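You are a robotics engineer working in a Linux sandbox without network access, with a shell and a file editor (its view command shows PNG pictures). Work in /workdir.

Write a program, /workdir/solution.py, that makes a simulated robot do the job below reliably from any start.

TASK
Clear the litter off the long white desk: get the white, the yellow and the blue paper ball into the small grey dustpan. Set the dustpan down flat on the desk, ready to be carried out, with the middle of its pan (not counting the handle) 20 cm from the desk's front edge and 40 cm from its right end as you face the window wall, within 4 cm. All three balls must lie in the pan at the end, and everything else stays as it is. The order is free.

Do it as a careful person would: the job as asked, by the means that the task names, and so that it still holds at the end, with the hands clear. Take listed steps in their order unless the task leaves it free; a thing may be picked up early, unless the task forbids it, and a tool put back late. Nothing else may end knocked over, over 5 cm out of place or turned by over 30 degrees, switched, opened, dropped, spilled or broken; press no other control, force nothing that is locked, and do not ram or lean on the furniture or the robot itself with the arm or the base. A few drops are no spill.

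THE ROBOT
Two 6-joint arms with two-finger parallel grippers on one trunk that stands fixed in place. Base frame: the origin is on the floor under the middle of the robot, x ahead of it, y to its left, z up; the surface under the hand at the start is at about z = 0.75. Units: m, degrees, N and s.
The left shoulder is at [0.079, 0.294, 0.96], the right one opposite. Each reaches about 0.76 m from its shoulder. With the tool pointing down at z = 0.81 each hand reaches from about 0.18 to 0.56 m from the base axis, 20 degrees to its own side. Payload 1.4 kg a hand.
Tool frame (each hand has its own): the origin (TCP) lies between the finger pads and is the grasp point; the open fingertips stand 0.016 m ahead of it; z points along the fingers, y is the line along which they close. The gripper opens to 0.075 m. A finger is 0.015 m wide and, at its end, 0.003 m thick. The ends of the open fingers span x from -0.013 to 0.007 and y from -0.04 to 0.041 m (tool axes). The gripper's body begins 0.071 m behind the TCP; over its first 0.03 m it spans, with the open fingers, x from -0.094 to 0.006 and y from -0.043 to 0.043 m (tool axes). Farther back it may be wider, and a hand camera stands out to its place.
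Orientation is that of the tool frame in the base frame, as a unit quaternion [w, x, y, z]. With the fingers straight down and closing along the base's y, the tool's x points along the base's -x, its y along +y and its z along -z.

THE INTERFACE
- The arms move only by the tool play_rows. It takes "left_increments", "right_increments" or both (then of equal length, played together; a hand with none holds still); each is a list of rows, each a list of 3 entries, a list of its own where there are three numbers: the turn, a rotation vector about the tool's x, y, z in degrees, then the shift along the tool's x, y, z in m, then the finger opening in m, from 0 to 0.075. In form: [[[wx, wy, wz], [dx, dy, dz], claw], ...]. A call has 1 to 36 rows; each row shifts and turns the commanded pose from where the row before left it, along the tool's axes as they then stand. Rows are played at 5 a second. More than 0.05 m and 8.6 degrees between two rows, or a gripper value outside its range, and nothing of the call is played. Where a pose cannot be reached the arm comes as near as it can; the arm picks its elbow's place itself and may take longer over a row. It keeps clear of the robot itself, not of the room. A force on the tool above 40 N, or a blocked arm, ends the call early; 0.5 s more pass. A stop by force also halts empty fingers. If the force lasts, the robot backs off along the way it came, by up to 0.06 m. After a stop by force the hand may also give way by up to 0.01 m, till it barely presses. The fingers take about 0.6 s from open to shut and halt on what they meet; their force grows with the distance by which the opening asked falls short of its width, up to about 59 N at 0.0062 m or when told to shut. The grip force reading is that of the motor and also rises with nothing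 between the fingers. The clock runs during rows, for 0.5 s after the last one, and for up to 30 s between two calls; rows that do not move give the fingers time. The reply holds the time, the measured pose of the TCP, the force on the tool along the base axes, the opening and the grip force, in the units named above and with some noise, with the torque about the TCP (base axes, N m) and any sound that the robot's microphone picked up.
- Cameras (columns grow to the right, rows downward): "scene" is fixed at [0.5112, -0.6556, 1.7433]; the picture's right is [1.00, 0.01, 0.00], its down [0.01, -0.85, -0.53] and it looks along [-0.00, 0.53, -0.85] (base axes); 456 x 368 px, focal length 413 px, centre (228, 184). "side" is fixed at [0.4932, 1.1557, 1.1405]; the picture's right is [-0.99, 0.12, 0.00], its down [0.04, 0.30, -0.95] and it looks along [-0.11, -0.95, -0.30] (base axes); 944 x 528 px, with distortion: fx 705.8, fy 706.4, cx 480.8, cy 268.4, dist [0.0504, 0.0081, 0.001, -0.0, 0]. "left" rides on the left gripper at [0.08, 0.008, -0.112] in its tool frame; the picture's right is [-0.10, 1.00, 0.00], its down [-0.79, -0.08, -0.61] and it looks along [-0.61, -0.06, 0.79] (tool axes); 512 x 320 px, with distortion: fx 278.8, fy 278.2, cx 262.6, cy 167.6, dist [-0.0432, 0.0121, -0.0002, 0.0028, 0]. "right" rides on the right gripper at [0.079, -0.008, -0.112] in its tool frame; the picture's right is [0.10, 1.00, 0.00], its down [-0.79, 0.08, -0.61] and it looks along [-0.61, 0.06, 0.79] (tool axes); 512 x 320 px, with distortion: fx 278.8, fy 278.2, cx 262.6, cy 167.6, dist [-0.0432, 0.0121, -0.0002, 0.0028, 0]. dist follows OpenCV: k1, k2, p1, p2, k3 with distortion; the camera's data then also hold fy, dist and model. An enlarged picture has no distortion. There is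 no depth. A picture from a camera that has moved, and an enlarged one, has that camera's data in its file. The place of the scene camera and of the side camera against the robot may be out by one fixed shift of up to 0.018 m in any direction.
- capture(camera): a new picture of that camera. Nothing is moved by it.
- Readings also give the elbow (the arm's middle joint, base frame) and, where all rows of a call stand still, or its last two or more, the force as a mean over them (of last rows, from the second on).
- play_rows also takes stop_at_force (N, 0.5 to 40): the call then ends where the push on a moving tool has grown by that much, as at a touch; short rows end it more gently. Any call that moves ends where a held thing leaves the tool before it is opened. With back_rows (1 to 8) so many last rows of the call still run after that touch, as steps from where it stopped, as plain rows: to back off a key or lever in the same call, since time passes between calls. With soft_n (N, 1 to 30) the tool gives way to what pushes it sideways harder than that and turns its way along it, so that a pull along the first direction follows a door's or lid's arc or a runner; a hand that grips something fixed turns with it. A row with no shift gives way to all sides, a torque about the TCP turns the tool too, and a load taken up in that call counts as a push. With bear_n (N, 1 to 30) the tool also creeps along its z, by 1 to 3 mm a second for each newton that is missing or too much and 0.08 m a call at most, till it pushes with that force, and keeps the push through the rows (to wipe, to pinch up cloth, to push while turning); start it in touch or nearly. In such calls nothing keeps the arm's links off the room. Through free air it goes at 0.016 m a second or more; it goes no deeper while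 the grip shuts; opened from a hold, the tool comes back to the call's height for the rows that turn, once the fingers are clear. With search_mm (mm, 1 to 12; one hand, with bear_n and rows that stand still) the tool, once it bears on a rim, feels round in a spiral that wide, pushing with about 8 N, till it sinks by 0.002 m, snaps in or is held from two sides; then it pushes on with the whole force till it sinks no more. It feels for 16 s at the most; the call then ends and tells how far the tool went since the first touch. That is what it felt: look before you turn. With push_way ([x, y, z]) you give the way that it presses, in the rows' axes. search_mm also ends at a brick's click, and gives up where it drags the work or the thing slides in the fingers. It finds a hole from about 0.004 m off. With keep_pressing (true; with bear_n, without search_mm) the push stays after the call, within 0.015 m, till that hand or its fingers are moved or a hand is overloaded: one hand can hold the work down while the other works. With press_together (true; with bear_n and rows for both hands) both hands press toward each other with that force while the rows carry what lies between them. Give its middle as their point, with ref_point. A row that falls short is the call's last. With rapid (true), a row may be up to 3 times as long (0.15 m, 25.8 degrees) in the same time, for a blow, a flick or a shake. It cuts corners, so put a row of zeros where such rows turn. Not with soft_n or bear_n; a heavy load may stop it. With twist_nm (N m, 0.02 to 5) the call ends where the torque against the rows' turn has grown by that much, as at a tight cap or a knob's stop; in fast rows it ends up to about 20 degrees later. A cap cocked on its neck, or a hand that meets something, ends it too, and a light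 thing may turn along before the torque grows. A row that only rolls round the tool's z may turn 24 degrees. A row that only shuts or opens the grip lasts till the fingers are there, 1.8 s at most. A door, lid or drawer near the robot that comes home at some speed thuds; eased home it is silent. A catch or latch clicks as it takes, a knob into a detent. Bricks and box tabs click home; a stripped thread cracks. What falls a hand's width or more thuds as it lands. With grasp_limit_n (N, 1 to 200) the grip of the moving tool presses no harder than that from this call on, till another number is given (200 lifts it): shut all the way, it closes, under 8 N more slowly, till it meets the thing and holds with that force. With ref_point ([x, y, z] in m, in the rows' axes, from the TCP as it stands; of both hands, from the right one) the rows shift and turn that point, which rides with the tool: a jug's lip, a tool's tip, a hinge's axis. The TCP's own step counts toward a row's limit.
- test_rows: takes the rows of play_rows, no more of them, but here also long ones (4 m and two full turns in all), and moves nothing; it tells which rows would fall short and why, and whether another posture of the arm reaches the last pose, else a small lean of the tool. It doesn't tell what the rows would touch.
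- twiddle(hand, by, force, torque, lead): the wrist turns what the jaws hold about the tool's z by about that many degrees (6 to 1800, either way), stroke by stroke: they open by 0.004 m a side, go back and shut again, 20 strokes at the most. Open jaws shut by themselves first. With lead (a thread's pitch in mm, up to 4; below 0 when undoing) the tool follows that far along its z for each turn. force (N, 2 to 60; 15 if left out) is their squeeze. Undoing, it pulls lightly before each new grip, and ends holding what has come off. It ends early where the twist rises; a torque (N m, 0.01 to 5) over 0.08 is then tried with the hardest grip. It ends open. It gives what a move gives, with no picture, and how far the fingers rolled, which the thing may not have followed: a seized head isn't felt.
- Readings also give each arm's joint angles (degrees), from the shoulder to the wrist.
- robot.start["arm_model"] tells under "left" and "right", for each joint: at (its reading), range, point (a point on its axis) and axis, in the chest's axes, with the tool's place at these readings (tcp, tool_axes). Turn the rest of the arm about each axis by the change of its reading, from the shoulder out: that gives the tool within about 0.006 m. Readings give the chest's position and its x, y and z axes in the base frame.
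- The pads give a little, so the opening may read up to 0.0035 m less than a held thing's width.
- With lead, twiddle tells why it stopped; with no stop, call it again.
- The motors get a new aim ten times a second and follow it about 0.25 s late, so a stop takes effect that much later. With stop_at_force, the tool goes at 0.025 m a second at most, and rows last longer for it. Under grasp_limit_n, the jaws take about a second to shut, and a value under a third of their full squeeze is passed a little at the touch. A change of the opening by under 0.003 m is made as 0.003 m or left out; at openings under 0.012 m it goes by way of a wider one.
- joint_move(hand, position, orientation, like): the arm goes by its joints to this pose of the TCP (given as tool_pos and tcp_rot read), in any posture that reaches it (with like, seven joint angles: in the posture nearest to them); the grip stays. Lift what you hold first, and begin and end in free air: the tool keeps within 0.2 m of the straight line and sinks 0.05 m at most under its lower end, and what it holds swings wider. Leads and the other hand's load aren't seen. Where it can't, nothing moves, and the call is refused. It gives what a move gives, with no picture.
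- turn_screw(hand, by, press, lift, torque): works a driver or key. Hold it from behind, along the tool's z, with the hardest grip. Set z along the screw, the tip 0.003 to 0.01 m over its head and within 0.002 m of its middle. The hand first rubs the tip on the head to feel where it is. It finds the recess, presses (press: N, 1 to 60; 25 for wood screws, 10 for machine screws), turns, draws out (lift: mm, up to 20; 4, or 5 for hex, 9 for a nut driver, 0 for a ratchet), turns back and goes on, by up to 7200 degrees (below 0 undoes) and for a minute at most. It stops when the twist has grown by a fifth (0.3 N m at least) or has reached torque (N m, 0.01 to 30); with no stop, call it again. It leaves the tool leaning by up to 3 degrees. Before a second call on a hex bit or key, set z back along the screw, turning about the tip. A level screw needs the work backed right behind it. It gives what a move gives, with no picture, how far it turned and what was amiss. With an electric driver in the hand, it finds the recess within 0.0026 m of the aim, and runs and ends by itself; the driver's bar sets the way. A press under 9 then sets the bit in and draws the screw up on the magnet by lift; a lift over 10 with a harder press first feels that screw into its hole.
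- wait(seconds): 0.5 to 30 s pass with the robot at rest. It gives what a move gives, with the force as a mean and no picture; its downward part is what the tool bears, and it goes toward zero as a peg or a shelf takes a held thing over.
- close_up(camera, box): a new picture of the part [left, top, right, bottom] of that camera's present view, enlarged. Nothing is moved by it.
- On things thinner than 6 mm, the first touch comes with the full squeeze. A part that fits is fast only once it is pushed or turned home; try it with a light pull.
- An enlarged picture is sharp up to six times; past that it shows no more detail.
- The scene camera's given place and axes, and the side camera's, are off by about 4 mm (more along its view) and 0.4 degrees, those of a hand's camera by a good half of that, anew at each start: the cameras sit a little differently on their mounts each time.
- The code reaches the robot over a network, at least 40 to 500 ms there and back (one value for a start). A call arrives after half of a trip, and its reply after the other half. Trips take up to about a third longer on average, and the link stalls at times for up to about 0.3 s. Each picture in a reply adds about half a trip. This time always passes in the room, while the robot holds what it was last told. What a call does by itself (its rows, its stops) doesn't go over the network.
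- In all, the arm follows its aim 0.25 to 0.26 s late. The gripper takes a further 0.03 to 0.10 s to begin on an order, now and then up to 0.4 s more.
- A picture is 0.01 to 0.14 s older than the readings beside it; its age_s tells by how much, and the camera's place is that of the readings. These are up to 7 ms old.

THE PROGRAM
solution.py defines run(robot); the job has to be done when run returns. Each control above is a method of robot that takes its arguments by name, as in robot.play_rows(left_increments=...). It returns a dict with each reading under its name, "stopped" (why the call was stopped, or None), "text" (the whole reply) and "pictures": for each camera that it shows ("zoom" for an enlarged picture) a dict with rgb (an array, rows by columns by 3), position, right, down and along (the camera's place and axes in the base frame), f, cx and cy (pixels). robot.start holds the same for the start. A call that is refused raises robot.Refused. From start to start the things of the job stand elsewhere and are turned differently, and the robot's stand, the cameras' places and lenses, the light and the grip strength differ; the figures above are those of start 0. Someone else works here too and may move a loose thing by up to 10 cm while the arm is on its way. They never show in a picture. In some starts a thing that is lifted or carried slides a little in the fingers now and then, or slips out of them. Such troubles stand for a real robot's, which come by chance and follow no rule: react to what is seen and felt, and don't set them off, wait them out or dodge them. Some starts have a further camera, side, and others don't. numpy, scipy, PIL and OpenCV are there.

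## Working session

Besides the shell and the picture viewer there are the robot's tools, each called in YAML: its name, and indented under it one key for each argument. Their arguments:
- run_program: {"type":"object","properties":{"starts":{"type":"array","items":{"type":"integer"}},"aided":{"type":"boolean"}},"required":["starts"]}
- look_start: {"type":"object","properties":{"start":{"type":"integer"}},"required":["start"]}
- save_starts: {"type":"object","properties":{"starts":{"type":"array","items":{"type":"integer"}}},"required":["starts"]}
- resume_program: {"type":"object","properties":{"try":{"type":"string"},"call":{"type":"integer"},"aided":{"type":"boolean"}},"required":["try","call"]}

Start 0 reads:
clock: 0.0
left_tool_pos: [0.3468, 0.1863, 0.9702]
left_tcp_rot: [-0.001, 0.001, 1.0, -0.003]
left_contact_force: [-0.4, 0.2, -0.9]
left_wrist_torque: [0.02, 0.03, 0.06]
left_grip_width: 0.0749
left_finger_force: 0.1
left_joint angles: [18.8, 17.1, 0.0, 87.1, 75.8, 89.7, 18.8]
left_elbow: [0.1521, 0.268, 1.2118]
right_tool_pos: [0.2506, -0.1041, 1.0263]
right_tcp_rot: [-0.005, 0.0, 1.0, -0.003]
right_contact_force: [0.1, -0.9, -0.4]
right_wrist_torque: [-0.03, 0.0, -0.03]
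right_grip_width: 0.0749
right_finger_force: 0.1
right_joint angles: [39.7, 8.8, 0.0, 84.7, 87.2, 89.8, 39.7]
right_elbow: [0.106, -0.2609, 1.2209]
chest position: [-0.0, -0.0001, 0.96]
chest axes: [[1.0, -0.0002, 0.0], [0.0002, 1.0, 0.0], [0.0, 0.0, 1.0]]
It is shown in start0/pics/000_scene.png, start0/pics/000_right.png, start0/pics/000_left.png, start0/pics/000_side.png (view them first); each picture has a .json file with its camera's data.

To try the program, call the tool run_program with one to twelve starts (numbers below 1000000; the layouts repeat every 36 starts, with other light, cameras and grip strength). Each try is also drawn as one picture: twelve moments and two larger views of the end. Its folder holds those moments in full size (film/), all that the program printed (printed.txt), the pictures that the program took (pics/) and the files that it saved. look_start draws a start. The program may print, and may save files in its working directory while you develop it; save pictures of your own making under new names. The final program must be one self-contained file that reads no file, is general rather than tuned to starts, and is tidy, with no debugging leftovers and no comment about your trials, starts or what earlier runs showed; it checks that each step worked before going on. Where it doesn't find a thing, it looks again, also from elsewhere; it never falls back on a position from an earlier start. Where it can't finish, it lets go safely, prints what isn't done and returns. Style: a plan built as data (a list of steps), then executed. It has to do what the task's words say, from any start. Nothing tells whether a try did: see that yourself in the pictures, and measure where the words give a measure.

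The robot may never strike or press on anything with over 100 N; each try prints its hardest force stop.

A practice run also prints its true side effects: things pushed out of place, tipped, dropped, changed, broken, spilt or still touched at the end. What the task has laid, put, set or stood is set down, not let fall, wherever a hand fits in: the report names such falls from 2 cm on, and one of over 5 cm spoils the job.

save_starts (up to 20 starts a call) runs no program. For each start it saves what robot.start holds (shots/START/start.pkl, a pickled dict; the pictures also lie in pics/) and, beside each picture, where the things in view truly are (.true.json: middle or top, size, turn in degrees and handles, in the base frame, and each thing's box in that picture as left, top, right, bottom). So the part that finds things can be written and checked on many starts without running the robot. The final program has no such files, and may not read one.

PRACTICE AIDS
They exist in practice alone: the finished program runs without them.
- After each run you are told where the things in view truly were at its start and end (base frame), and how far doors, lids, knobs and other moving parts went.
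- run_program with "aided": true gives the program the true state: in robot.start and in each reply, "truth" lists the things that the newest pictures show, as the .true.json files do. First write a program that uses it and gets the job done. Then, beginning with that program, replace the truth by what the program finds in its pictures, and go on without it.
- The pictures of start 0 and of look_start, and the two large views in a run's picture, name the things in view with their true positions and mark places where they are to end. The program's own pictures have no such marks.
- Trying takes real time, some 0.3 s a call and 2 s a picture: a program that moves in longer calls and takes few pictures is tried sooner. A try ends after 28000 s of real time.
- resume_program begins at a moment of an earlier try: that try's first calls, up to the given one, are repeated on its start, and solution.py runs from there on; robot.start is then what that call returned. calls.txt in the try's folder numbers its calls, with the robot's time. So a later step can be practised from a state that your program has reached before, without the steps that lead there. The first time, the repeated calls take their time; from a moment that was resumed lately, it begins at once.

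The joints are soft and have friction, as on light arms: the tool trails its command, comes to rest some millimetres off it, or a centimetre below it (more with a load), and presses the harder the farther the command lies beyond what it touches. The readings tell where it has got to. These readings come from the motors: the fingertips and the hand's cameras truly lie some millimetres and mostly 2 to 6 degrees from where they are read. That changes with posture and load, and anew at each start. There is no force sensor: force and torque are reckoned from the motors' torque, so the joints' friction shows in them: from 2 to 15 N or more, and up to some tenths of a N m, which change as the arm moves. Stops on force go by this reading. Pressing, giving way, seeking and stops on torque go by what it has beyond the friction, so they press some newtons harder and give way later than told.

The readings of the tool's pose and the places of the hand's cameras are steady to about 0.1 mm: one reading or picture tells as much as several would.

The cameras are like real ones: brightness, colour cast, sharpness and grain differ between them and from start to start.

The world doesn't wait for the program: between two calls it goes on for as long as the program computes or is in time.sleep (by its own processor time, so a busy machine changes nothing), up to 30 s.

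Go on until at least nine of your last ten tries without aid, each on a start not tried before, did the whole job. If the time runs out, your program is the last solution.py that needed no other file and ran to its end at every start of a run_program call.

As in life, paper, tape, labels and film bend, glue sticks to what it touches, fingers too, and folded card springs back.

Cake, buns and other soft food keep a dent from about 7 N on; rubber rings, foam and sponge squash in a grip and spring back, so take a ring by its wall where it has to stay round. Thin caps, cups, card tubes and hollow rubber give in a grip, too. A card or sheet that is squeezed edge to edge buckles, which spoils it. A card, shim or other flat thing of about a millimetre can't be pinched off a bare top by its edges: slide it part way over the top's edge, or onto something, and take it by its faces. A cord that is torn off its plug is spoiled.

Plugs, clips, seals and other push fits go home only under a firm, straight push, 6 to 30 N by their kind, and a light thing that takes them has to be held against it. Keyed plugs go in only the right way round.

```bash
cd /workdir; ls -laR . | head -50; cat start0/pics/*.json; nproc; python3 -c "import cv2, scipy, numpy; print(cv2.__version__, scipy.__version__, numpy.__version__)"; pip list 2>/dev/null
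```

```text
.:
total 16
drwxr-xr-x  4 agent agent 4096 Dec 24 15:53 .
drwxr-xr-x 22 root  root  4096 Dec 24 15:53 ..
drwxr-xr-x  2 agent agent 4096 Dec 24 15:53 pics
drwxr-xr-x  3 agent agent 4096 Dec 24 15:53 start0

./pics:
total 8
drwxr-xr-x 2 agent agent 4096 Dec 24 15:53 .
drwxr-xr-x 4 agent agent 4096 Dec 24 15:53 ..

./start0:
total 12
drwxr-xr-x 3 agent agent 4096 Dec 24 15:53 .
drwxr-xr-x 4 agent agent 4096 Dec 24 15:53 ..
drwxr-xr-x 2 agent agent 4096 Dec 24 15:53 pics

./start0/pics:
total 1352
drwxr-xr-x 2 agent agent   4096 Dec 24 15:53 .
drwxr-xr-x 3 agent agent   4096 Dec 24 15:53 ..
-rw-r--r-- 1 agent agent    279 Jan  1  1970 000_left.json
-rw-r--r-- 1 agent agent 205016 Jan  1  1970 000_left.png
-rw-r--r-- 1 agent agent    277 Jan  1  1970 000_right.json
-rw-r--r-- 1 agent agent 191062 Jan  1  1970 000_right.png
-rw-r--r-- 1 agent agent    193 Jan  1  1970 000_scene.json
-rw-r--r-- 1 agent agent 285884 Jan  1  1970 000_scene.png
-rw-r--r-- 1 agent agent    272 Jan  1  1970 000_side.json
-rw-r--r-- 1 agent agent 670004 Jan  1  1970 000_side.png
{"position": [0.2676, 0.1945, 1.0815], "right": [0.0973, 0.9952, -0.0074], "down": [0.7883, -0.0725, 0.6111], "along": [0.6077, -0.0653, -0.7916], "f": 278.8, "cx": 262.6, "cy": 167.6, "fy": 278.2, "dist": [-0.0432, 0.0121, -0.0002, 0.0028, 0], "model": "radial", "age_s": 0.052}{"position": [0.1726, -0.1112, 1.1388], "right": [-0.0992, 0.995, -0.0057], "down": [0.7938, 0.0826, 0.6026], "along": [0.6002, 0.0552, -0.798], "f": 278.8, "cx": 262.6, "cy": 167.6, "fy": 278.2, "dist": [-0.0432, 0.0121, -0.0002, 0.0028, 0], "model": "radial", "age_s": 0.024}{"position": [0.5112, -0.6556, 1.7433], "right": [1.0, 0.0084, 0.0], "down": [0.0071, -0.8492, -0.528], "along": [-0.0044, 0.528, -0.8492], "f": 413.4, "cx": 228.0, "cy":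 184.0, "age_s": 0.051}{"position": [0.4932, 1.1557, 1.1405], "right": [-0.9927, 0.1205, 0.0], "down": [0.0364, 0.2995, -0.9534], "along": [-0.1149, -0.9465, -0.3017], "f": 705.8, "cx": 480.8, "cy": 268.4, "fy": 706.4, "dist": [0.0504, 0.0081, 0.001, -0.0, 0], "model": "radial", "age_s": 0.058}2
4.12.0 1.16.1 2.3.5
```

View /workdir/start0/pics/000_scene.png

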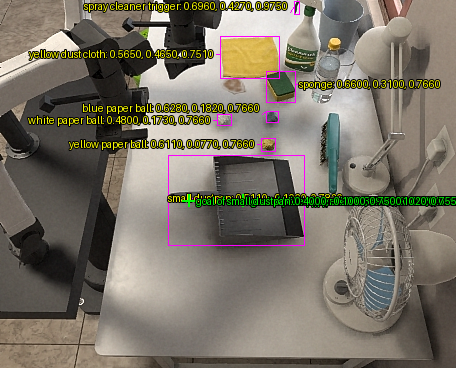

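View /workdir/start0/pics/000_right.png

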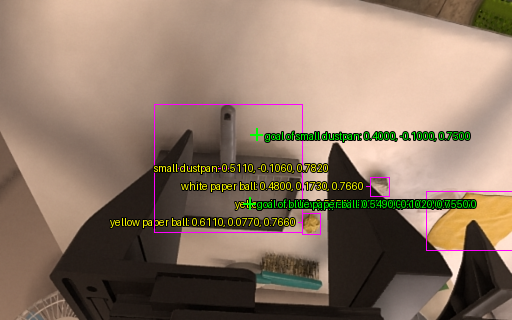

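View /workdir/start0/pics/000_left.png

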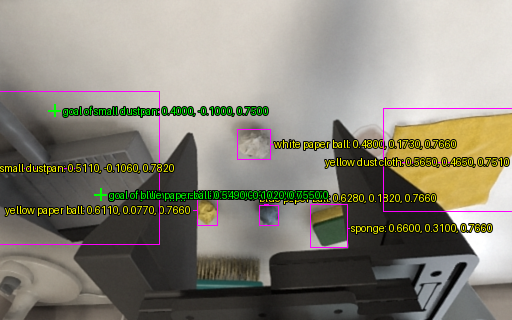

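View /workdir/start0/pics/000_side.png

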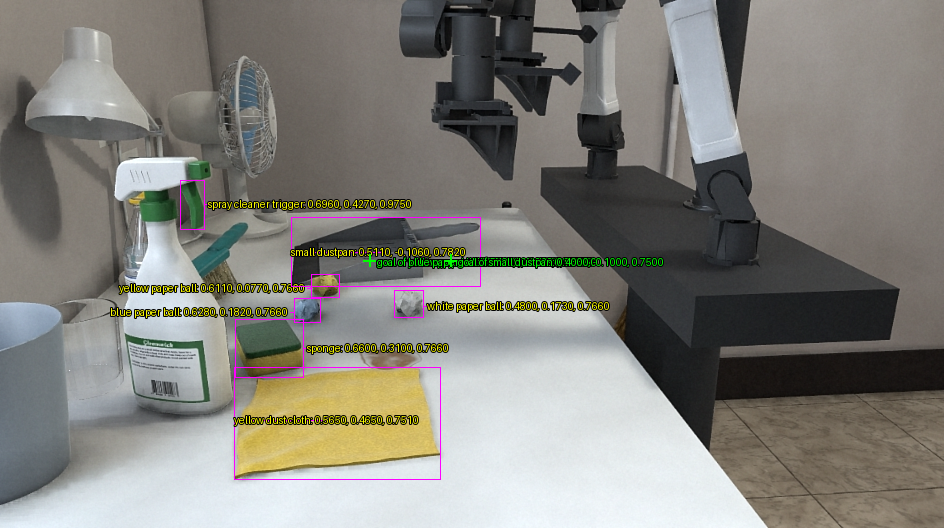

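save_starts:
  starts: [0,1,2,3,4,5,6,7,8,9,10,11,12,13,14,15,16,17,18,19]

```text
shots/0: start.pkl, pics/000_scene.true.json, pics/000_right.true.json, pics/000_left.true.json, pics/000_side.true.json
shots/1: start.pkl, pics/000_scene.true.json, pics/000_right.true.json, pics/000_left.true.json, pics/000_side.true.json
shots/2: start.pkl, pics/000_scene.true.json, pics/000_right.true.json, pics/000_left.true.json, pics/000_side.true.json
shots/3: start.pkl, pics/000_scene.true.json, pics/000_right.true.json, pics/000_left.true.json, pics/000_side.true.json
shots/4: start.pkl, pics/000_scene.true.json, pics/000_right.true.json, pics/000_left.true.json, pics/000_side.true.json
shots/5: start.pkl, pics/000_scene.true.json, pics/000_right.true.json, pics/000_left.true.json, pics/000_side.true.json
shots/6: start.pkl, pics/000_scene.true.json, pics/000_right.true.json, pics/000_left.true.json, pics/000_side.true.json
shots/7: start.pkl, pics/000_scene.true.json, pics/000_right.true.json, pics/000_left.true.json, pics/000_side.true.json
shots/8: start.pkl, pics/000_scene.true.json, pics/000_right.true.json, pics/000_left.true.json, pics/000_side.true.json
shots/9: start.pkl, pics/000_scene.true.json, pics/000_right.true.json, pics/000_left.true.json, pics/000_side.true.json
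shots/10: start.pkl, pics/000_scene.true.json, pics/000_right.true.json, pics/000_left.true.json, pics/000_side.true.json
shots/11: start.pkl, pics/000_scene.true.json, pics/000_right.true.json, pics/000_left.true.json, pics/000_side.true.json
shots/12: start.pkl, pics/000_scene.true.json, pics/000_right.true.json, pics/000_left.true.json, pics/000_side.true.json
shots/13: start.pkl, pics/000_scene.true.json, pics/000_right.true.json, pics/000_left.true.json, pics/000_side.true.json
shots/14: start.pkl, pics/000_scene.true.json, pics/000_right.true.json, pics/000_left.true.json, pics/000_side.true.json
shots/15: start.pkl, pics/000_scene.true.json, pics/000_right.true.json, pics/000_left.true.json, pics/000_side.true.json
shots/16: start.pkl, pics/000_scene.true.json, pics/000_right.true.json, pics/000_left.true.json, pics/000_side.true.json
shots/17: start.pkl, pics/000_scene.true.json, pics/000_right.true.json, pics/000_left.true.json, pics/000_side.true.json
shots/18: start.pkl, pics/000_scene.true.json, pics/000_right.true.json, pics/000_left.true.json, pics/000_side.true.json
shots/19: start.pkl, pics/000_scene.true.json, pics/000_right.true.json, pics/000_left.true.json, pics/000_side.true.json
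```

```bash
cd /workdir; ls -R shots/0 shots/1; cat shots/0/pics/000_scene.true.json; echo; cat shots/0/pics/000_side.true.json; echo; python3 -c "
import pickle
s=pickle.load(open('shots/0/start.pkl','rb'))
for k,v in s.items():
    if k=='pictures':
        for c,p in v.items(): print(c,{a:(b.shape if a=='rgb' else b) for a,b in p.items()})
    else: print(k,':',v)
"
```

```text
shots/0:
pics
start.pkl

shots/0/pics:
000_left.json
000_left.png
000_left.true.json
000_right.json
000_right.png
000_right.true.json
000_scene.json
000_scene.png
000_scene.true.json
000_side.json
000_side.png
000_side.true.json

shots/1:
pics
start.pkl

shots/1/pics:
000_left.json
000_left.png
000_left.true.json
000_right.json
000_right.png
000_right.true.json
000_scene.json
000_scene.png
000_scene.true.json
000_side.json
000_side.png
000_side.true.json
{"time_s": 0.0, "things": [{"name": "white paper ball", "centre": [0.48, 0.173, 0.766], "size": [0.044, 0.037, 0.032], "yaw": 51.0, "tilt": 3, "foot_top_z": [0.749, 0.783], "box": [217, 114, 231, 125]}, {"name": "dustpan", "top": [0.549, -0.102, 0.755], "size": [0.143, 0.202], "yaw": 6.0}, {"name": "yellow paper ball", "centre": [0.611, 0.077, 0.766], "size": [0.041, 0.035, 0.032], "yaw": -23.0, "tilt": 0, "foot_top_z": [0.75, 0.782], "box": [261, 138, 275, 151]}, {"name": "blue paper ball", "centre": [0.628, 0.182, 0.766], "size": [0.038, 0.033, 0.032], "yaw": 180.0, "tilt": 2, "foot_top_z": [0.749, 0.783], "box": [266, 111, 278, 122]}, {"name": "small dustpan", "centre": [0.511, -0.106, 0.782], "size": [0.343, 0.245, 0.064], "yaw": 6.0, "tilt": 0, "foot_top_z": [0.75, 0.814], "handles": [[0.393, -0.118, 0.799]], "box": [168, 155, 304, 245]}, {"name": "long desk top", "top": [0.57, 0.08, 0.75], "size": [1.04, 0.66], "yaw": -90.0}, {"name": "sponge",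 "centre": [0.66, 0.31, 0.766], "corners": [[0.704, 0.278, 0.753], [0.673, 0.362, 0.753], [0.617, 0.342, 0.767], [0.647, 0.258, 0.779]], "top_z": 0.782, "box": [266, 71, 295, 102]}, {"name": "yellow dust cloth", "centre": [0.565, 0.465, 0.751], "corners": [[0.66, 0.385, 0.758], [0.649, 0.569, 0.751], [0.461, 0.554, 0.751], [0.474, 0.367, 0.751]], "top_z": 0.758, "own_corners": [[0.461, 0.554, 0.751], [0.474, 0.367, 0.751], [0.66, 0.385, 0.758], [0.649, 0.569, 0.751]], "lies_open": 0.96, "box": [220, 36, 279, 78]}, {"name": "spray cleaner trigger", "centre": [0.696, 0.427, 0.975], "handles": [[0.689, 0.43, 0.97]], "moves": "turns", "axis": [-0.34, -0.94, 0.0], "pivot": [0.7, 0.426, 0.998], "now": -0.0, "shut_open": [0.0, 20.0], "box": [294, 1, 299, 14]}]}
{"time_s": 0.0, "things": [{"name": "white paper ball", "centre": [0.48, 0.173, 0.766], "size": [0.044, 0.037, 0.032], "yaw": 51.0, "tilt": 3, "foot_top_z": [0.749, 0.783], "box": [394, 290, 423, 317]}, {"name": "dustpan", "top": [0.549, -0.102, 0.755], "size": [0.143, 0.202], "yaw": 6.0}, {"name": "yellow paper ball", "centre": [0.611, 0.077, 0.766], "size": [0.041, 0.035, 0.032], "yaw": -23.0, "tilt": 0, "foot_top_z": [0.75, 0.782], "box": [311, 274, 339, 297]}, {"name": "blue paper ball", "centre": [0.628, 0.182, 0.766], "size": [0.038, 0.033, 0.032], "yaw": 180.0, "tilt": 2, "foot_top_z": [0.749, 0.783], "box": [294, 298, 320, 322]}, {"name": "small dustpan", "centre": [0.511, -0.106, 0.782], "size": [0.343, 0.245, 0.064], "yaw": 6.0, "tilt": 0, "foot_top_z": [0.75, 0.814], "handles": [[0.393, -0.118, 0.799]], "box": [291, 217, 480, 286]}, {"name": "long desk top", "top": [0.57, 0.08, 0.75], "size": [1.04, 0.66], "yaw": -90.0}, {"name": "sponge", "centre": [0.66, 0.31, 0.766], "corners": [[0.704, 0.278, 0.753], [0.673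, 0.362, 0.753], [0.617, 0.342, 0.767], [0.647, 0.258, 0.779]], "top_z": 0.782, "box": [235, 319, 303, 377]}, {"name": "yellow dust cloth", "centre": [0.565, 0.465, 0.751], "corners": [[0.66, 0.385, 0.758], [0.649, 0.569, 0.751], [0.461, 0.554, 0.751], [0.474, 0.367, 0.751]], "top_z": 0.758, "own_corners": [[0.461, 0.554, 0.751], [0.474, 0.367, 0.751], [0.66, 0.385, 0.758], [0.649, 0.569, 0.751]], "lies_open": 0.96, "box": [234, 367, 440, 479]}, {"name": "spray cleaner trigger", "centre": [0.696, 0.427, 0.975], "handles": [[0.689, 0.43, 0.97]], "moves": "turns", "axis": [-0.34, -0.94, 0.0], "pivot": [0.7, 0.426, 0.998], "now": -0.0, "shut_open": [0.0, 20.0], "box": [180, 180, 204, 229]}]}
stopped : None
text : clock: 0.0
left_tool_pos: [0.3468, 0.1863, 0.9702]
left_tcp_rot: [-0.001, 0.001, 1.0, -0.003]
left_contact_force: [-0.4, 0.2, -0.9]
left_wrist_torque: [0.02, 0.03, 0.06]
left_grip_width: 0.0749
left_finger_force: 0.1
left_joint angles: [18.8, 17.1, 0.0, 87.1, 75.8, 89.7, 18.8]
left_elbow: [0.1521, 0.268, 1.2118]
right_tool_pos: [0.2506, -0.1041, 1.0263]
right_tcp_rot: [-0.005, 0.0, 1.0, -0.003]
right_contact_force: [0.1, -0.9, -0.4]
right_wrist_torque: [-0.03, 0.0, -0.03]
right_grip_width: 0.0749
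right_finger_force: 0.1
right_joint angles: [39.7, 8.8, 0.0, 84.7, 87.2, 89.8, 39.7]
right_elbow: [0.106, -0.2609, 1.2209]
chest position: [-0.0, -0.0001, 0.96]
chest axes: [[1.0, -0.0002, 0.0], [0.0002, 1.0, 0.0], [0.0, 0.0, 1.0]]
clock : 0.0
left_tool_pos : [0.3468, 0.1863, 0.9702]
left_tcp_rot : [-0.001, 0.001, 1.0, -0.003]
left_contact_force : [-0.4, 0.2, -0.9]
left_wrist_torque : [0.02, 0.03, 0.06]
left_grip_width : 0.0749
left_finger_force : 0.1
left_joint angles : [18.8, 17.1, 0.0, 87.1, 75.8, 89.7, 18.8]
left_elbow : [0.1521, 0.268, 1.2118]
right_tool_pos : [0.2506, -0.1041, 1.0263]
right_tcp_rot : [-0.005, 0.0, 1.0, -0.003]
right_contact_force : [0.1, -0.9, -0.4]
right_wrist_torque : [-0.03, 0.0, -0.03]
right_grip_width : 0.0749
right_finger_force : 0.1
right_joint angles : [39.7, 8.8, 0.0, 84.7, 87.2, 89.8, 39.7]
right_elbow : [0.106, -0.2609, 1.2209]
chest position : [-0.0, -0.0001, 0.96]
chest axes : [[1.0, -0.0002, 0.0], [0.0002, 1.0, 0.0], [0.0, 0.0, 1.0]]
scene {'position': array([ 0.5112, -0.6556,  1.7433]), 'right': array([1.    , 0.0084, 0.    ]), 'down': array([ 0.0071, -0.8492, -0.528 ]), 'along': array([-0.0044,  0.528 , -0.8492]), 'f': 413.4, 'cx': 228.0, 'cy': 184.0, 'age_s': 0.051, 'rgb': (368, 456, 3)}
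right {'position': array([ 0.1726, -0.1112,  1.1388]), 'right': array([-0.0992,  0.995 , -0.0057]), 'down': array([0.7938, 0.0826, 0.6026]), 'along': array([ 0.6002,  0.0552, -0.798 ]), 'f': 278.8, 'cx': 262.6, 'cy': 167.6, 'fy': 278.2, 'dist': array([-0.0432,  0.0121, -0.0002,  0.0028,  0.    ]), 'model': 'radial', 'age_s': 0.024, 'rgb': (320, 512, 3)}
left {'position': array([0.2676, 0.1945, 1.0815]), 'right': array([ 0.0973,  0.9952, -0.0074]), 'down': array([ 0.7883, -0.0725,  0.6111]), 'along': array([ 0.6077, -0.0653, -0.7916]), 'f': 278.8, 'cx': 262.6, 'cy': 167.6, 'fy': 278.2, 'dist': array([-0.0432,  0.0121, -0.0002,  0.0028,  0.    ]), 'model': 'radial', 'age_s': 0.052, 'rgb': (320, 512, 3)}
side {'position': array([0.4932, 1.1557, 1.1405]), 'right': array([-0.9927,  0.1205,  0.    ]), 'down': array([ 0.0364,  0.2995, -0.9534]), 'along': array([-0.1149, -0.9465, -0.3017]), 'f': 705.8, 'cx': 480.8, 'cy': 268.4, 'fy': 706.4, 'dist': array([ 0.0504,  0.0081,  0.001 , -0.    ,  0.    ]), 'model': 'radial', 'age_s': 0.058, 'rgb': (528, 944, 3)}
arm_model : {'left': {'at': [18.82, 17.09, 0.0, 87.12, 75.76, 89.65, 18.75], 'range': [[-148.0, 173.0], [-88.0, 118.0], [0.0, 0.0], [2.0, 175.0], [-88.0, 88.0], [2.0, 178.0], [-118.0, 118.0]], 'point': [[0.06, 0.3, -0.0409], [0.0789, 0.2935, 0.0], [0.0789, 0.2935, 0.0], [0.1524, 0.2685, 0.2523], [0.3911, 0.1871, 0.2503], [0.4286, 0.1744, 0.1763], [0.3911, 0.187, 0.141]], 'axis': [[0.0, 0.0, -1.0], [0.3225, 0.9466, 0.0], [0.0, 0.0, 0.0], [0.3225, 0.9466, 0.0], [0.3225, 0.9466, 0.0], [0.9466, -0.3225, 0.0004], [0.0016, 0.0059, 1.0]], 'slides': [False, False, False, False, False, False, False], 'tcp': [0.3469, 0.1862, 0.0101], 'tool_axes': [[-1.0, 0.0011, 0.0016], [0.0011, 1.0, -0.0059], [-0.0016, -0.0059, -1.0]]}, 'right': {'at':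 [39.74, 8.8, 0.0, 84.68, 87.21, 89.83, 39.74], 'range': [[-148.0, 173.0], [-88.0, 118.0], [0.0, 0.0], [2.0, 175.0], [-88.0, 88.0], [2.0, 178.0], [-118.0, 118.0]], 'point': [[0.06, -0.3, -0.0409], [0.0754, -0.2872, 0.0], [0.0754, -0.2872, 0.0], [0.1064, -0.2614, 0.2609], [0.2973, -0.1027, 0.3059], [0.327, -0.078, 0.2314], [0.2962, -0.1035, 0.1966]], 'axis': [[0.0, 0.0, 1.0], [-0.6393, 0.7689, 0.0], [0.0, 0.0, 0.0], [-0.6393, 0.7689, 0.0], [-0.6393, 0.7689, 0.0], [-0.7689, -0.6393, 0.0121], [-0.0111, -0.0055, -0.9999]], 'slides': [False, False, False, False, False, False, False], 'tcp': [0.2508, -0.1042, 0.0661], 'tool_axes': [[-0.9999, 0.0, 0.0111], [-0.0001, 1.0, -0.0055], [-0.0111, -0.0055, -0.9999]]}}
```

save_starts:
  starts: [20,21,22,23,24,25,26,27,28,29,30,31,32,33,34,35,36,37,38,39]

```text
shots/20: start.pkl, pics/000_scene.true.json, pics/000_right.true.json, pics/000_left.true.json, pics/000_side.true.json
shots/21: start.pkl, pics/000_scene.true.json, pics/000_right.true.json, pics/000_left.true.json, pics/000_side.true.json
shots/22: start.pkl, pics/000_scene.true.json, pics/000_right.true.json, pics/000_left.true.json, pics/000_side.true.json
shots/23: start.pkl, pics/000_scene.true.json, pics/000_right.true.json, pics/000_left.true.json, pics/000_side.true.json
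shots/24: start.pkl, pics/000_scene.true.json, pics/000_right.true.json, pics/000_left.true.json, pics/000_side.true.json
shots/25: start.pkl, pics/000_scene.true.json, pics/000_right.true.json, pics/000_left.true.json, pics/000_side.true.json
shots/26: start.pkl, pics/000_scene.true.json, pics/000_right.true.json, pics/000_left.true.json, pics/000_side.true.json
shots/27: start.pkl, pics/000_scene.true.json, pics/000_right.true.json, pics/000_left.true.json, pics/000_side.true.json
shots/28: start.pkl, pics/000_scene.true.json, pics/000_right.true.json, pics/000_left.true.json, pics/000_side.true.json
shots/29: start.pkl, pics/000_scene.true.json, pics/000_right.true.json, pics/000_left.true.json, pics/000_side.true.json
shots/30: start.pkl, pics/000_scene.true.json, pics/000_right.true.json, pics/000_left.true.json, pics/000_side.true.json
shots/31: start.pkl, pics/000_scene.true.json, pics/000_right.true.json, pics/000_left.true.json, pics/000_side.true.json
shots/32: start.pkl, pics/000_scene.true.json, pics/000_right.true.json, pics/000_left.true.json, pics/000_side.true.json
shots/33: start.pkl, pics/000_scene.true.json, pics/000_right.true.json, pics/000_left.true.json, pics/000_side.true.json
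shots/34: start.pkl, pics/000_scene.true.json, pics/000_right.true.json, pics/000_left.true.json, pics/000_side.true.json
shots/35: start.pkl, pics/000_scene.true.json, pics/000_right.true.json, pics/000_left.true.json, pics/000_side.true.json
shots/36: start.pkl, pics/000_scene.true.json, pics/000_right.true.json, pics/000_left.true.json, pics/000_side.true.json
shots/37: start.pkl, pics/000_scene.true.json, pics/000_right.true.json, pics/000_left.true.json, pics/000_side.true.json
shots/38: start.pkl, pics/000_scene.true.json, pics/000_right.true.json, pics/000_left.true.json, pics/000_side.true.json
shots/39: start.pkl, pics/000_scene.true.json, pics/000_right.true.json, pics/000_left.true.json, pics/000_side.true.json
```

```bash
cd /workdir; cat > tab.py <<'E'
import json,pickle,glob,os,sys
import numpy as np
for s in sorted(int(d) for d in os.listdir('shots')):
    st=pickle.load(open(f'shots/{s}/start.pkl','rb'))
    T={}
    for f in glob.glob(f'shots/{s}/pics/*.true.json'):
        for t in json.load(open(f))['things']: T[t['name']]=t
    def c(n):
        t=T.get(n)
        if not t: return 'none'
        p=t.get('centre',t.get('top')); return f"({p[0]:.3f},{p[1]:.3f})"
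    d=T['long desk top']
    print(s,'side' if 'side' in st['pictures'] else '----','desk',d['top'],d['size'],d['yaw'],'pan',c('dustpan'),T['dustpan']['yaw'],T['dustpan']['size'],T['small dustpan']['size'],'h',T['small dustpan']['handles'],'W',c('white paper ball'),'Y',c('yellow paper ball'),'B',c('blue paper ball'), [n for n in T if n not in ('dustpan','small dustpan','long desk top','white paper ball','yellow paper ball','blue paper ball','sponge','yellow dust cloth','spray cleaner trigger')])
E
python3 tab.py
```

```text
0 side desk [0.57, 0.08, 0.75] [1.04, 0.66] -90.0 pan (0.549,-0.102) 6.0 [0.143, 0.202] [0.343, 0.245, 0.064] h [[0.393, -0.118, 0.799]] W (0.480,0.173) Y (0.611,0.077) B (0.628,0.182) []
1 side desk [0.57, -0.07, 0.75] [1.04, 0.66] -90.0 pan (0.514,-0.251) 106.0 [0.143, 0.202] [0.343, 0.245, 0.064] h [[0.557, -0.402, 0.799]] W (0.474,0.075) Y (0.658,0.007) B (0.526,0.177) []
2 side desk [0.57, 0.08, 0.75] [1.04, 0.66] -90.0 pan (0.495,-0.048) 91.0 [0.143, 0.202] [0.343, 0.245, 0.064] h [[0.498, -0.205, 0.799]] W (0.440,0.175) Y (0.547,0.150) B (0.550,0.243) []
3 side desk [0.62, 0.03, 0.75] [1.04, 0.66] -90.0 pan (0.601,-0.102) 10.0 [0.143, 0.202] [0.343, 0.245, 0.064] h [[0.447, -0.129, 0.799]] W (0.561,0.176) Y (0.645,0.101) B (0.591,0.273) []
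4 side desk [0.57, 0.08, 0.75] [1.04, 0.66] -90.0 pan (0.610,-0.092) 90.0 [0.143, 0.202] [0.343, 0.245, 0.064] h [[0.61, -0.249, 0.799]] W (0.448,0.146) Y (0.539,0.095) B (0.527,0.283) []
5 side desk [0.57, 0.03, 0.75] [1.04, 0.66] -90.0 pan (0.559,-0.146) 84.0 [0.143, 0.202] [0.343, 0.245, 0.064] h [[0.543, -0.302, 0.799]] W (0.432,0.196) Y (0.545,0.148) B (0.522,0.276) ['spray cleaner', 'lid']
6 side desk [0.57, -0.02, 0.75] [1.04, 0.66] -90.0 pan (0.552,-0.181) 94.0 [0.143, 0.202] [0.343, 0.245, 0.064] h [[0.563, -0.337, 0.799]] W (0.549,0.049) Y (0.667,0.023) B (0.690,0.101) []
7 side desk [0.57, 0.03, 0.75] [1.04, 0.66] -90.0 pan (0.610,-0.142) 90.0 [0.143, 0.202] [0.343, 0.245, 0.064] h [[0.61, -0.299, 0.799]] W (0.473,0.173) Y (0.578,0.043) B (0.643,0.142) []
8 side desk [0.57, 0.08, 0.75] [1.04, 0.66] -90.0 pan (0.610,-0.092) 90.0 [0.143, 0.202] [0.343, 0.245, 0.064] h [[0.61, -0.249, 0.799]] W (0.493,0.208) Y (0.596,0.089) B (0.528,0.285) []
9 side desk [0.57, -0.02, 0.75] [1.04, 0.66] -90.0 pan (0.495,-0.189) 12.0 [0.143, 0.202] [0.343, 0.245, 0.064] h [[0.342, -0.222, 0.799]] W (0.453,0.176) Y (0.613,0.113) B (0.545,0.133) []
10 side desk [0.57, -0.02, 0.75] [1.04, 0.66] -90.0 pan (0.481,-0.232) -8.0 [0.143, 0.202] [0.343, 0.245, 0.064] h [[0.326, -0.211, 0.799]] W (0.496,0.050) Y (0.644,0.005) B (0.562,0.187) []
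11 side desk [0.57, 0.03, 0.75] [1.04, 0.66] -90.0 pan (0.610,-0.142) 90.0 [0.143, 0.202] [0.343, 0.245, 0.064] h [[0.61, -0.299, 0.799]] W (0.463,0.229) Y (0.552,0.122) B (0.647,0.142) []
12 side desk [0.57, 0.03, 0.75] [1.04, 0.66] -90.0 pan (0.560,-0.132) -6.0 [0.143, 0.202] [0.343, 0.245, 0.064] h [[0.404, -0.116, 0.799]] W (0.565,0.268) Y (0.599,0.073) B (0.687,0.172) []
13 side desk [0.57, -0.02, 0.75] [1.04, 0.66] -90.0 pan (0.610,-0.192) 90.0 [0.143, 0.202] [0.343, 0.245, 0.064] h [[0.61, -0.349, 0.799]] W (0.395,0.118) Y (0.472,0.031) B (0.530,0.060) []
14 side desk [0.57, 0.08, 0.75] [1.04, 0.66] -90.0 pan (0.610,-0.092) 90.0 [0.143, 0.202] [0.343, 0.245, 0.064] h [[0.61, -0.249, 0.799]] W (0.517,0.233) Y (0.600,0.138) B (0.625,0.199) []
15 side desk [0.62, -0.02, 0.75] [1.04, 0.66] -90.0 pan (0.543,-0.215) 2.0 [0.143, 0.202] [0.343, 0.245, 0.064] h [[0.387, -0.222, 0.799]] W (0.557,0.073) Y (0.626,-0.005) B (0.667,0.058) []
16 side desk [0.57, 0.08, 0.75] [1.04, 0.66] -90.0 pan (0.519,-0.075) 0.0 [0.143, 0.202] [0.343, 0.245, 0.064] h [[0.362, -0.076, 0.799]] W (0.482,0.246) Y (0.575,0.156) B (0.665,0.215) []
17 side desk [0.57, 0.03, 0.75] [1.04, 0.66] -90.0 pan (0.610,-0.142) 90.0 [0.143, 0.202] [0.343, 0.245, 0.064] h [[0.61, -0.299, 0.799]] W (0.493,0.162) Y (0.564,0.047) B (0.618,0.094) []
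18 side desk [0.57, 0.03, 0.75] [1.04, 0.66] -90.0 pan (0.547,-0.213) -1.0 [0.143, 0.202] [0.343, 0.245, 0.064] h [[0.39, -0.211, 0.799]] W (0.453,0.131) Y (0.610,0.047) B (0.482,0.205) []
19 side desk [0.57, -0.02, 0.75] [1.04, 0.66] -90.0 pan (0.521,-0.181) 6.0 [0.143, 0.202] [0.343, 0.245, 0.064] h [[0.365, -0.198, 0.799]] W (0.482,0.153) Y (0.545,0.025) B (0.676,0.096) []
20 side desk [0.57, 0.03, 0.75] [1.04, 0.66] -90.0 pan (0.520,-0.208) 79.0 [0.143, 0.202] [0.343, 0.245, 0.064] h [[0.489, -0.361, 0.799]] W (0.474,0.104) Y (0.566,0.017) B (0.551,0.196) []
21 side desk [0.62, 0.08, 0.75] [1.04, 0.66] -90.0 pan (0.660,-0.092) 90.0 [0.143, 0.202] [0.343, 0.245, 0.064] h [[0.66, -0.249, 0.799]] W (0.527,0.213) Y (0.672,0.117) B (0.664,0.193) []
22 side desk [0.57, 0.03, 0.75] [1.04, 0.66] -90.0 pan (0.610,-0.142) 90.0 [0.143, 0.202] [0.343, 0.245, 0.064] h [[0.61, -0.299, 0.799]] W (0.529,0.234) Y (0.624,0.103) B (0.556,0.131) []
23 side desk [0.57, 0.03, 0.75] [1.04, 0.66] -90.0 pan (0.535,-0.183) -10.0 [0.143, 0.202] [0.343, 0.245, 0.064] h [[0.381, -0.155, 0.799]] W (0.493,0.223) Y (0.577,0.098) B (0.646,0.113) []
24 side desk [0.62, 0.03, 0.75] [1.04, 0.66] -90.0 pan (0.580,-0.198) 85.0 [0.143, 0.202] [0.343, 0.245, 0.064] h [[0.566, -0.354, 0.799]] W (0.539,0.125) Y (0.642,0.043) B (0.604,0.132) []
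25 side desk [0.57, 0.03, 0.75] [1.04, 0.66] -90.0 pan (0.610,-0.142) 90.0 [0.143, 0.202] [0.343, 0.245, 0.064] h [[0.61, -0.299, 0.799]] W (0.497,0.272) Y (0.519,0.076) B (0.525,0.159) []
26 side desk [0.62, 0.03, 0.75] [1.04, 0.66] -90.0 pan (0.573,-0.182) 7.0 [0.143, 0.202] [0.343, 0.245, 0.064] h [[0.418, -0.202, 0.799]] W (0.513,0.146) Y (0.636,0.048) B (0.665,0.142) []
27 side desk [0.57, -0.02, 0.75] [1.04, 0.66] -90.0 pan (0.544,-0.189) 96.0 [0.143, 0.202] [0.343, 0.245, 0.064] h [[0.559, -0.345, 0.799]] W (0.452,0.132) Y (0.525,0.017) B (0.519,0.126) []
28 side desk [0.57, 0.03, 0.75] [1.04, 0.66] -90.0 pan (0.488,-0.175) -13.0 [0.143, 0.202] [0.343, 0.245, 0.064] h [[0.335, -0.14, 0.799]] W (0.532,0.230) Y (0.586,0.089) B (0.700,0.119) []
29 side desk [0.57, 0.03, 0.75] [1.04, 0.66] -90.0 pan (0.489,-0.146) 81.0 [0.143, 0.202] [0.343, 0.245, 0.064] h [[0.464, -0.3, 0.799]] W (0.499,0.123) Y (0.686,0.048) B (0.577,0.144) []
30 side desk [0.62, 0.08, 0.75] [1.04, 0.66] -90.0 pan (0.616,-0.077) -7.0 [0.143, 0.202] [0.343, 0.245, 0.064] h [[0.461, -0.058, 0.799]] W (0.532,0.206) Y (0.705,0.158) B (0.619,0.333) []
31 side desk [0.57, 0.08, 0.75] [1.04, 0.66] -90.0 pan (0.610,-0.092) 90.0 [0.143, 0.202] [0.343, 0.245, 0.064] h [[0.61, -0.249, 0.799]] W (0.409,0.267) Y (0.490,0.126) B (0.541,0.329) []
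32 side desk [0.62, 0.03, 0.75] [1.04, 0.66] -90.0 pan (0.660,-0.142) 90.0 [0.143, 0.202] [0.343, 0.245, 0.064] h [[0.66, -0.299, 0.799]] W (0.587,0.207) Y (0.656,0.034) B (0.721,0.141) []
33 side desk [0.57, 0.08, 0.75] [1.04, 0.66] -90.0 pan (0.610,-0.092) 90.0 [0.143, 0.202] [0.343, 0.245, 0.064] h [[0.61, -0.249, 0.799]] W (0.506,0.154) Y (0.593,0.077) B (0.691,0.207) []
34 side desk [0.57, 0.03, 0.75] [1.04, 0.66] -90.0 pan (0.565,-0.087) 1.0 [0.143, 0.202] [0.343, 0.245, 0.064] h [[0.409, -0.09, 0.799]] W (0.529,0.158) Y (0.664,0.090) B (0.659,0.167) ['spray cleaner', 'lid']
35 side desk [0.57, -0.02, 0.75] [1.04, 0.66] -90.0 pan (0.520,-0.201) -5.0 [0.143, 0.202] [0.343, 0.245, 0.064] h [[0.364, -0.187, 0.799]] W (0.522,0.028) Y (0.627,0.006) B (0.577,0.193) []
36 side desk [0.57, 0.08, 0.75] [1.04, 0.66] -90.0 pan (0.549,-0.102) 6.0 [0.143, 0.202] [0.343, 0.245, 0.064] h [[0.393, -0.118, 0.799]] W (0.480,0.173) Y (0.611,0.077) B (0.628,0.182) []
37 side desk [0.57, -0.07, 0.75] [1.04, 0.66] -90.0 pan (0.514,-0.251) 106.0 [0.143, 0.202] [0.343, 0.245, 0.064] h [[0.557, -0.402, 0.799]] W (0.474,0.075) Y (0.658,0.007) B (0.526,0.177) []
38 side desk [0.57, 0.08, 0.75] [1.04, 0.66] -90.0 pan (0.495,-0.048) 91.0 [0.143, 0.202] [0.343, 0.245, 0.064] h [[0.498, -0.205, 0.799]] W (0.440,0.175) Y (0.547,0.150) B (0.550,0.243) []
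39 side desk [0.62, 0.03, 0.75] [1.04, 0.66] -90.0 pan (0.601,-0.102) 10.0 [0.143, 0.202] [0.343, 0.245, 0.064] h [[0.447, -0.129, 0.799]] W (0.561,0.176) Y (0.645,0.101) B (0.591,0.273) []
```

```bash
cd /workdir; cat > mont.py <<'E'
import pickle,sys,cv2,numpy as np
cam=sys.argv[1]; ids=[int(a) for a in sys.argv[4:]]; cols=int(sys.argv[3])
ims=[]
for s in ids:
    st=pickle.load(open(f'shots/{s}/start.pkl','rb'))
    im=st['pictures'][cam]['rgb'].copy()
    cv2.putText(im,str(s),(5,20),0,0.7,(255,0,0),2)
    ims.append(im)
H=max(i.shape[0] for i in ims);W=max(i.shape[1] for i in ims)
ims=[cv2.copyMakeBorder(i,0,H-i.shape[0],0,W-i.shape[1],0) for i in ims]
while len(ims)%cols: ims.append(ims[0]*0)
m=np.vstack([np.hstack(ims[i:i+cols]) for i in range(0,len(ims),cols)])
cv2.imwrite(sys.argv[2],m[...,::-1])
E
python3 mont.py scene /tmp/a.png 4 0 1 2 3 4 5 6 7 8 9 10 11;python3 mont.py scene /tmp/b.png 4 12 13 14 15 16 17 18 19 20 21 22 23; python3 mont.py scene /tmp/c.png 4 24 25 26 27 28 29 30 31 32 33 34 35
python3 -c "
import pickle,numpy as np
np.set_printoptions(precision=3,suppress=True)
for s in range(40):
    st=pickle.load(open(f'shots/{s}/start.pkl','rb'))
    p=st['pictures']['scene'];q=st['pictures']['side']
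    print(s,p['position'],p['along'],p['f'],p['rgb'].shape,q['position'],q['along'],q['f'],st['left_tool_pos'],st['right_tool_pos'],st['chest position'])
"
```

```text
0 [ 0.511 -0.656  1.743] [-0.004  0.528 -0.849] 413.4 (368, 456, 3) [0.493 1.156 1.141] [-0.115 -0.947 -0.302] 705.8 [0.3468, 0.1863, 0.9702] [0.2506, -0.1041, 1.0263] [-0.0, -0.0001, 0.96]
1 [0.49  0.868 1.496] [-0.027 -0.769 -0.639] 398.3 (368, 456, 3) [-0.125 -0.876  1.287] [ 0.649  0.665 -0.369] 705.8 [0.2866, 0.4284, 1.0141] [0.3343, -0.2091, 0.9704] [0.0001, -0.0, 0.96]
2 [0.615 0.963 1.574] [-0.132 -0.719 -0.682] 414.8 (368, 456, 3) [0.482 1.502 1.19 ] [-0.083 -0.966 -0.246] 705.8 [0.3366, 0.2034, 0.9693] [0.267, -0.0529, 0.9706] [0.0, 0.0001, 0.96]
3 [0.548 0.676 1.815] [-0.029 -0.468 -0.883] 377.3 (368, 456, 3) [0.64  1.106 1.131] [-0.213 -0.936 -0.279] 705.8 [0.2533, 0.4749, 0.9687] [0.3173, -0.1002, 0.9706] [-0.0, -0.0001, 0.9599]
4 [0.681 0.899 2.111] [-0.103 -0.494 -0.863] 505.5 (368, 456, 3) [0.411 1.095 1.327] [-0.009 -0.868 -0.497] 594.8 [0.3375, 0.2033, 0.9688] [0.3214, -0.0909, 0.9689] [-0.0, -0.0001, 0.96]
5 [0.62  0.686 1.803] [-0.099 -0.498 -0.862] 421.8 (368, 456, 3) [0.726 1.371 1.433] [-0.233 -0.881 -0.412] 705.8 [0.3472, 0.1895, 0.97] [0.3135, -0.1159, 0.97] [0.0, -0.0001, 0.9599]
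6 [ 0.39  -0.768  1.72 ] [ 0.16   0.587 -0.793] 424.0 (368, 456, 3) [0.438 1.325 1.453] [ 0.005 -0.894 -0.448] 705.8 [0.3199, 0.0952, 0.9723] [0.3466, -0.1906, 0.9702] [-0.0001, -0.0001, 0.96]
7 [0.082 0.493 1.819] [ 0.231 -0.373 -0.898] 334.3 (368, 456, 3) [0.328 1.03  1.334] [ 0.081 -0.854 -0.514] 567.8 [0.267, 0.4561, 0.9689] [0.3098, -0.1276, 0.9948] [0.0001, -0.0, 0.96]
8 [0.693 1.009 1.486] [-0.21  -0.769 -0.604] 462.1 (368, 456, 3) [-0.238  0.845  1.112] [ 0.619 -0.722 -0.309] 649.1 [0.3374, 0.2067, 0.9688] [0.317, -0.1051, 0.9694] [-0.0, 0.0001, 0.9598]
9 [0.559 0.687 1.767] [-0.066 -0.539 -0.84 ] 391.6 (368, 456, 3) [0.804 1.026 1.107] [-0.452 -0.863 -0.224] 705.8 [0.2681, 0.4503, 0.9653] [0.34, -0.2003, 0.9702] [0.0001, -0.0001, 0.9599]
10 [0.862 0.541 1.81 ] [-0.326 -0.492 -0.807] 403.8 (368, 456, 3) [0.718 1.344 1.37 ] [-0.245 -0.899 -0.364] 705.8 [0.2822, 0.4337, 0.9688] [0.3294, -0.2154, 0.9698] [-0.0, -0.0, 0.96]
11 [ 0.6   -0.723  1.723] [-0.091  0.541 -0.836] 354.6 (368, 456, 3) [0.293 1.087 1.109] [ 0.117 -0.949 -0.293] 681.5 [0.3047, 0.1353, 1.0025] [0.3009, -0.1429, 1.0216] [0.0001, 0.0, 0.96]
12 [0.501 0.883 1.618] [-0.023 -0.676 -0.736] 385.3 (368, 456, 3) [-0.186 -0.755  1.213] [ 0.703  0.646 -0.297] 705.8 [0.2581, 0.4727, 0.9695] [0.299, -0.1454, 1.0221] [-0.0001, 0.0001, 0.9601]
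13 [0.503 0.846 1.604] [-0.026 -0.687 -0.726] 391.8 (368, 456, 3) [0.283 1.38  1.209] [ 0.067 -0.961 -0.269] 705.8 [0.2798, 0.4356, 0.966] [0.3381, -0.2025, 0.9687] [-0.0, 0.0002, 0.9599]
14 [0.542 0.763 1.787] [-0.035 -0.508 -0.861] 395.5 (368, 456, 3) [0.737 1.139 1.122] [-0.381 -0.89  -0.25 ] 705.8 [0.2489, 0.4786, 0.9673] [0.3068, -0.1303, 1.0124] [0.0, -0.0001, 0.9599]
15 [0.427 0.667 1.772] [ 0.023 -0.51  -0.86 ] 361.8 (368, 456, 3) [0.815 1.028 1.145] [-0.418 -0.869 -0.266] 705.8 [0.2845, 0.4318, 0.9994] [0.3324, -0.2099, 0.97] [-0.0, -0.0001, 0.9601]
16 [0.471 1.02  1.491] [-0.009 -0.771 -0.637] 394.8 (368, 456, 3) [0.554 1.893 1.273] [-0.075 -0.971 -0.228] 705.8 [0.2442, 0.4884, 0.9693] [0.3097, -0.116, 0.9962] [0.0001, 0.0001, 0.9601]
17 [0.216 0.585 1.824] [ 0.11  -0.42  -0.901] 343.6 (368, 456, 3) [0.514 1.107 1.135] [-0.129 -0.947 -0.295] 705.8 [0.2681, 0.455, 0.9682] [0.3143, -0.1143, 0.969] [0.0001, -0.0001, 0.96]
18 [0.1   0.524 1.812] [ 0.189 -0.408 -0.893] 324.8 (368, 456, 3) [-0.087  0.923  1.108] [ 0.407 -0.858 -0.314] 629.7 [0.2708, 0.4482, 0.9661] [0.3087, -0.1239, 0.9701] [0.0, 0.0001, 0.9601]
19 [0.448 0.897 2.046] [ 0.008 -0.546 -0.838] 505.5 (368, 456, 3) [0.744 1.021 1.197] [-0.366 -0.873 -0.321] 705.8 [0.2785, 0.4461, 1.0095] [0.3371, -0.2031, 0.97] [0.0001, 0.0001, 0.96]
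20 [0.621 0.914 1.572] [-0.138 -0.725 -0.675] 410.0 (368, 456, 3) [0.809 1.406 1.274] [-0.342 -0.895 -0.287] 705.8 [0.2749, 0.4446, 0.9691] [0.3401, -0.1996, 0.9702] [0.0, 0.0, 0.96]
21 [0.704 1.199 1.837] [-0.108 -0.708 -0.698] 505.5 (368, 456, 3) [0.031 1.018 1.092] [ 0.373 -0.876 -0.306] 681.4 [0.2526, 0.4755, 0.9926] [0.3203, -0.0969, 0.9692] [-0.0002, -0.0001, 0.96]
22 [0.276 0.844 1.621] [ 0.097 -0.645 -0.758] 358.8 (368, 456, 3) [0.433 1.453 1.174] [-0.016 -0.972 -0.236] 705.8 [0.2623, 0.4664, 0.9895] [0.3184, -0.102, 0.9694] [-0.0002, 0.0, 0.9598]
23 [0.736 0.883 1.585] [-0.236 -0.702 -0.672] 452.3 (368, 456, 3) [0.246 1.429 1.172] [ 0.114 -0.964 -0.241] 705.8 [0.2685, 0.4591, 1.0256] [0.3116, -0.1173, 0.9703] [0.0, 0.0002, 0.9602]
24 [0.628 0.971 1.49 ] [-0.11  -0.78  -0.616] 413.0 (368, 456, 3) [-0.208  1.228  1.141] [ 0.466 -0.855 -0.226] 705.8 [0.2731, 0.4464, 0.968] [0.303, -0.1384, 0.9699] [-0.0, 0.0, 0.96]
25 [0.858 0.696 1.734] [-0.32  -0.557 -0.766] 413.3 (368, 456, 3) [-0.256  1.194  1.289] [ 0.436 -0.831 -0.345] 705.8 [0.2603, 0.4698, 1.0191] [0.2552, -0.0985, 1.0154] [-0.0001, -0.0, 0.9599]
26 [0.33  0.909 1.538] [ 0.1   -0.718 -0.689] 361.1 (368, 456, 3) [0.721 1.097 1.137] [-0.301 -0.913 -0.274] 705.8 [0.2706, 0.4525, 0.9686] [0.3104, -0.1225, 0.9704] [0.0001, -0.0, 0.9599]
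27 [0.739 0.856 1.554] [-0.24  -0.719 -0.652] 462.9 (368, 456, 3) [-0.347  1.046  1.373] [ 0.503 -0.761 -0.41 ] 705.8 [0.2779, 0.4405, 0.969] [0.3478, -0.1894, 0.9702] [-0.0, -0.0, 0.96]
28 [ 0.464 -0.701  1.745] [ 0.057  0.561 -0.826] 409.2 (368, 456, 3) [0.286 1.796 1.413] [ 0.082 -0.945 -0.316] 705.8 [0.2644, 0.457, 1.023] [0.3134, -0.1109, 0.9704] [0.0001, 0.0, 0.9601]
29 [0.821 0.93  1.482] [-0.408 -0.72  -0.562] 505.5 (368, 456, 3) [-0.154  0.861  1.158] [ 0.495 -0.788 -0.365] 603.1 [0.2708, 0.4558, 0.9684] [0.3003, -0.1457, 0.9701] [-0.0001, -0.0, 0.9601]
30 [1.027 1.096 1.855] [-0.325 -0.665 -0.672] 505.5 (368, 456, 3) [0.767 1.131 1.174] [-0.326 -0.895 -0.305] 705.8 [0.241, 0.4865, 1.0262] [0.3122, -0.1095, 0.9702] [-0.0001, -0.0, 0.9599]
31 [0.539 0.727 1.814] [-0.061 -0.473 -0.879] 396.5 (368, 456, 3) [-0.15   0.893  1.215] [ 0.503 -0.755 -0.421] 571.3 [0.2376, 0.4896, 0.9933] [0.2609, -0.0836, 1.0058] [0.0, -0.0002, 0.9601]
32 [0.409 0.784 1.708] [ 0.052 -0.575 -0.817] 364.5 (368, 456, 3) [0.683 1.072 1.254] [-0.234 -0.888 -0.397] 705.8 [0.266, 0.4621, 0.9973] [0.2896, -0.1649, 1.0144] [-0.0001, -0.0, 0.9601]
33 [0.652 0.869 1.68 ] [-0.146 -0.624 -0.768] 434.7 (368, 456, 3) [-0.114  1.256  1.477] [ 0.398 -0.78  -0.483] 705.8 [0.2906, 0.1632, 1.0294] [0.2988, -0.1434, 0.9684] [0.0, 0.0, 0.9601]
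34 [ 0.413 -0.718  1.724] [ 0.118  0.582 -0.805] 418.9 (368, 456, 3) [0.501 1.087 1.22 ] [-0.098 -0.918 -0.384] 676.0 [0.3483, 0.1877, 0.9702] [0.2981, -0.1487, 0.9697] [0.0001, 0.0001, 0.9601]
35 [0.643 1.167 1.748] [-0.107 -0.764 -0.636] 505.5 (368, 456, 3) [0.823 1.006 1.177] [-0.459 -0.84  -0.289] 705.8 [0.3169, 0.1098, 0.9701] [0.3248, -0.2241, 0.9702] [0.0, -0.0001, 0.96]
36 [0.571 0.863 1.696] [-0.075 -0.615 -0.785] 394.9 (368, 456, 3) [0.379 1.155 1.088] [ 0.021 -0.965 -0.262] 705.8 [0.2543, 0.4686, 1.0124] [0.2989, -0.1439, 0.9695] [0.0002, 0.0, 0.9598]
37 [0.754 0.807 1.546] [-0.257 -0.728 -0.636] 455.1 (368, 456, 3) [-0.168 -0.809  1.347] [ 0.669  0.61  -0.425] 705.8 [0.2863, 0.4306, 0.9675] [0.292, -0.16, 0.9979] [-0.0, 0.0001, 0.9601]
38 [0.341 0.975 1.536] [ 0.066 -0.718 -0.693] 381.8 (368, 456, 3) [0.449 1.508 1.145] [-0.058 -0.976 -0.212] 705.8 [0.3026, 0.1419, 1.0203] [0.2653, -0.0667, 0.9702] [-0.0001, 0.0, 0.9599]
39 [0.94  0.576 1.808] [-0.359 -0.492 -0.793] 395.1 (368, 456, 3) [0.591 1.043 1.349] [-0.145 -0.857 -0.495] 628.0 [0.2535, 0.4746, 1.0064] [0.3101, -0.1213, 0.9944] [-0.0002, 0.0001, 0.96]
```

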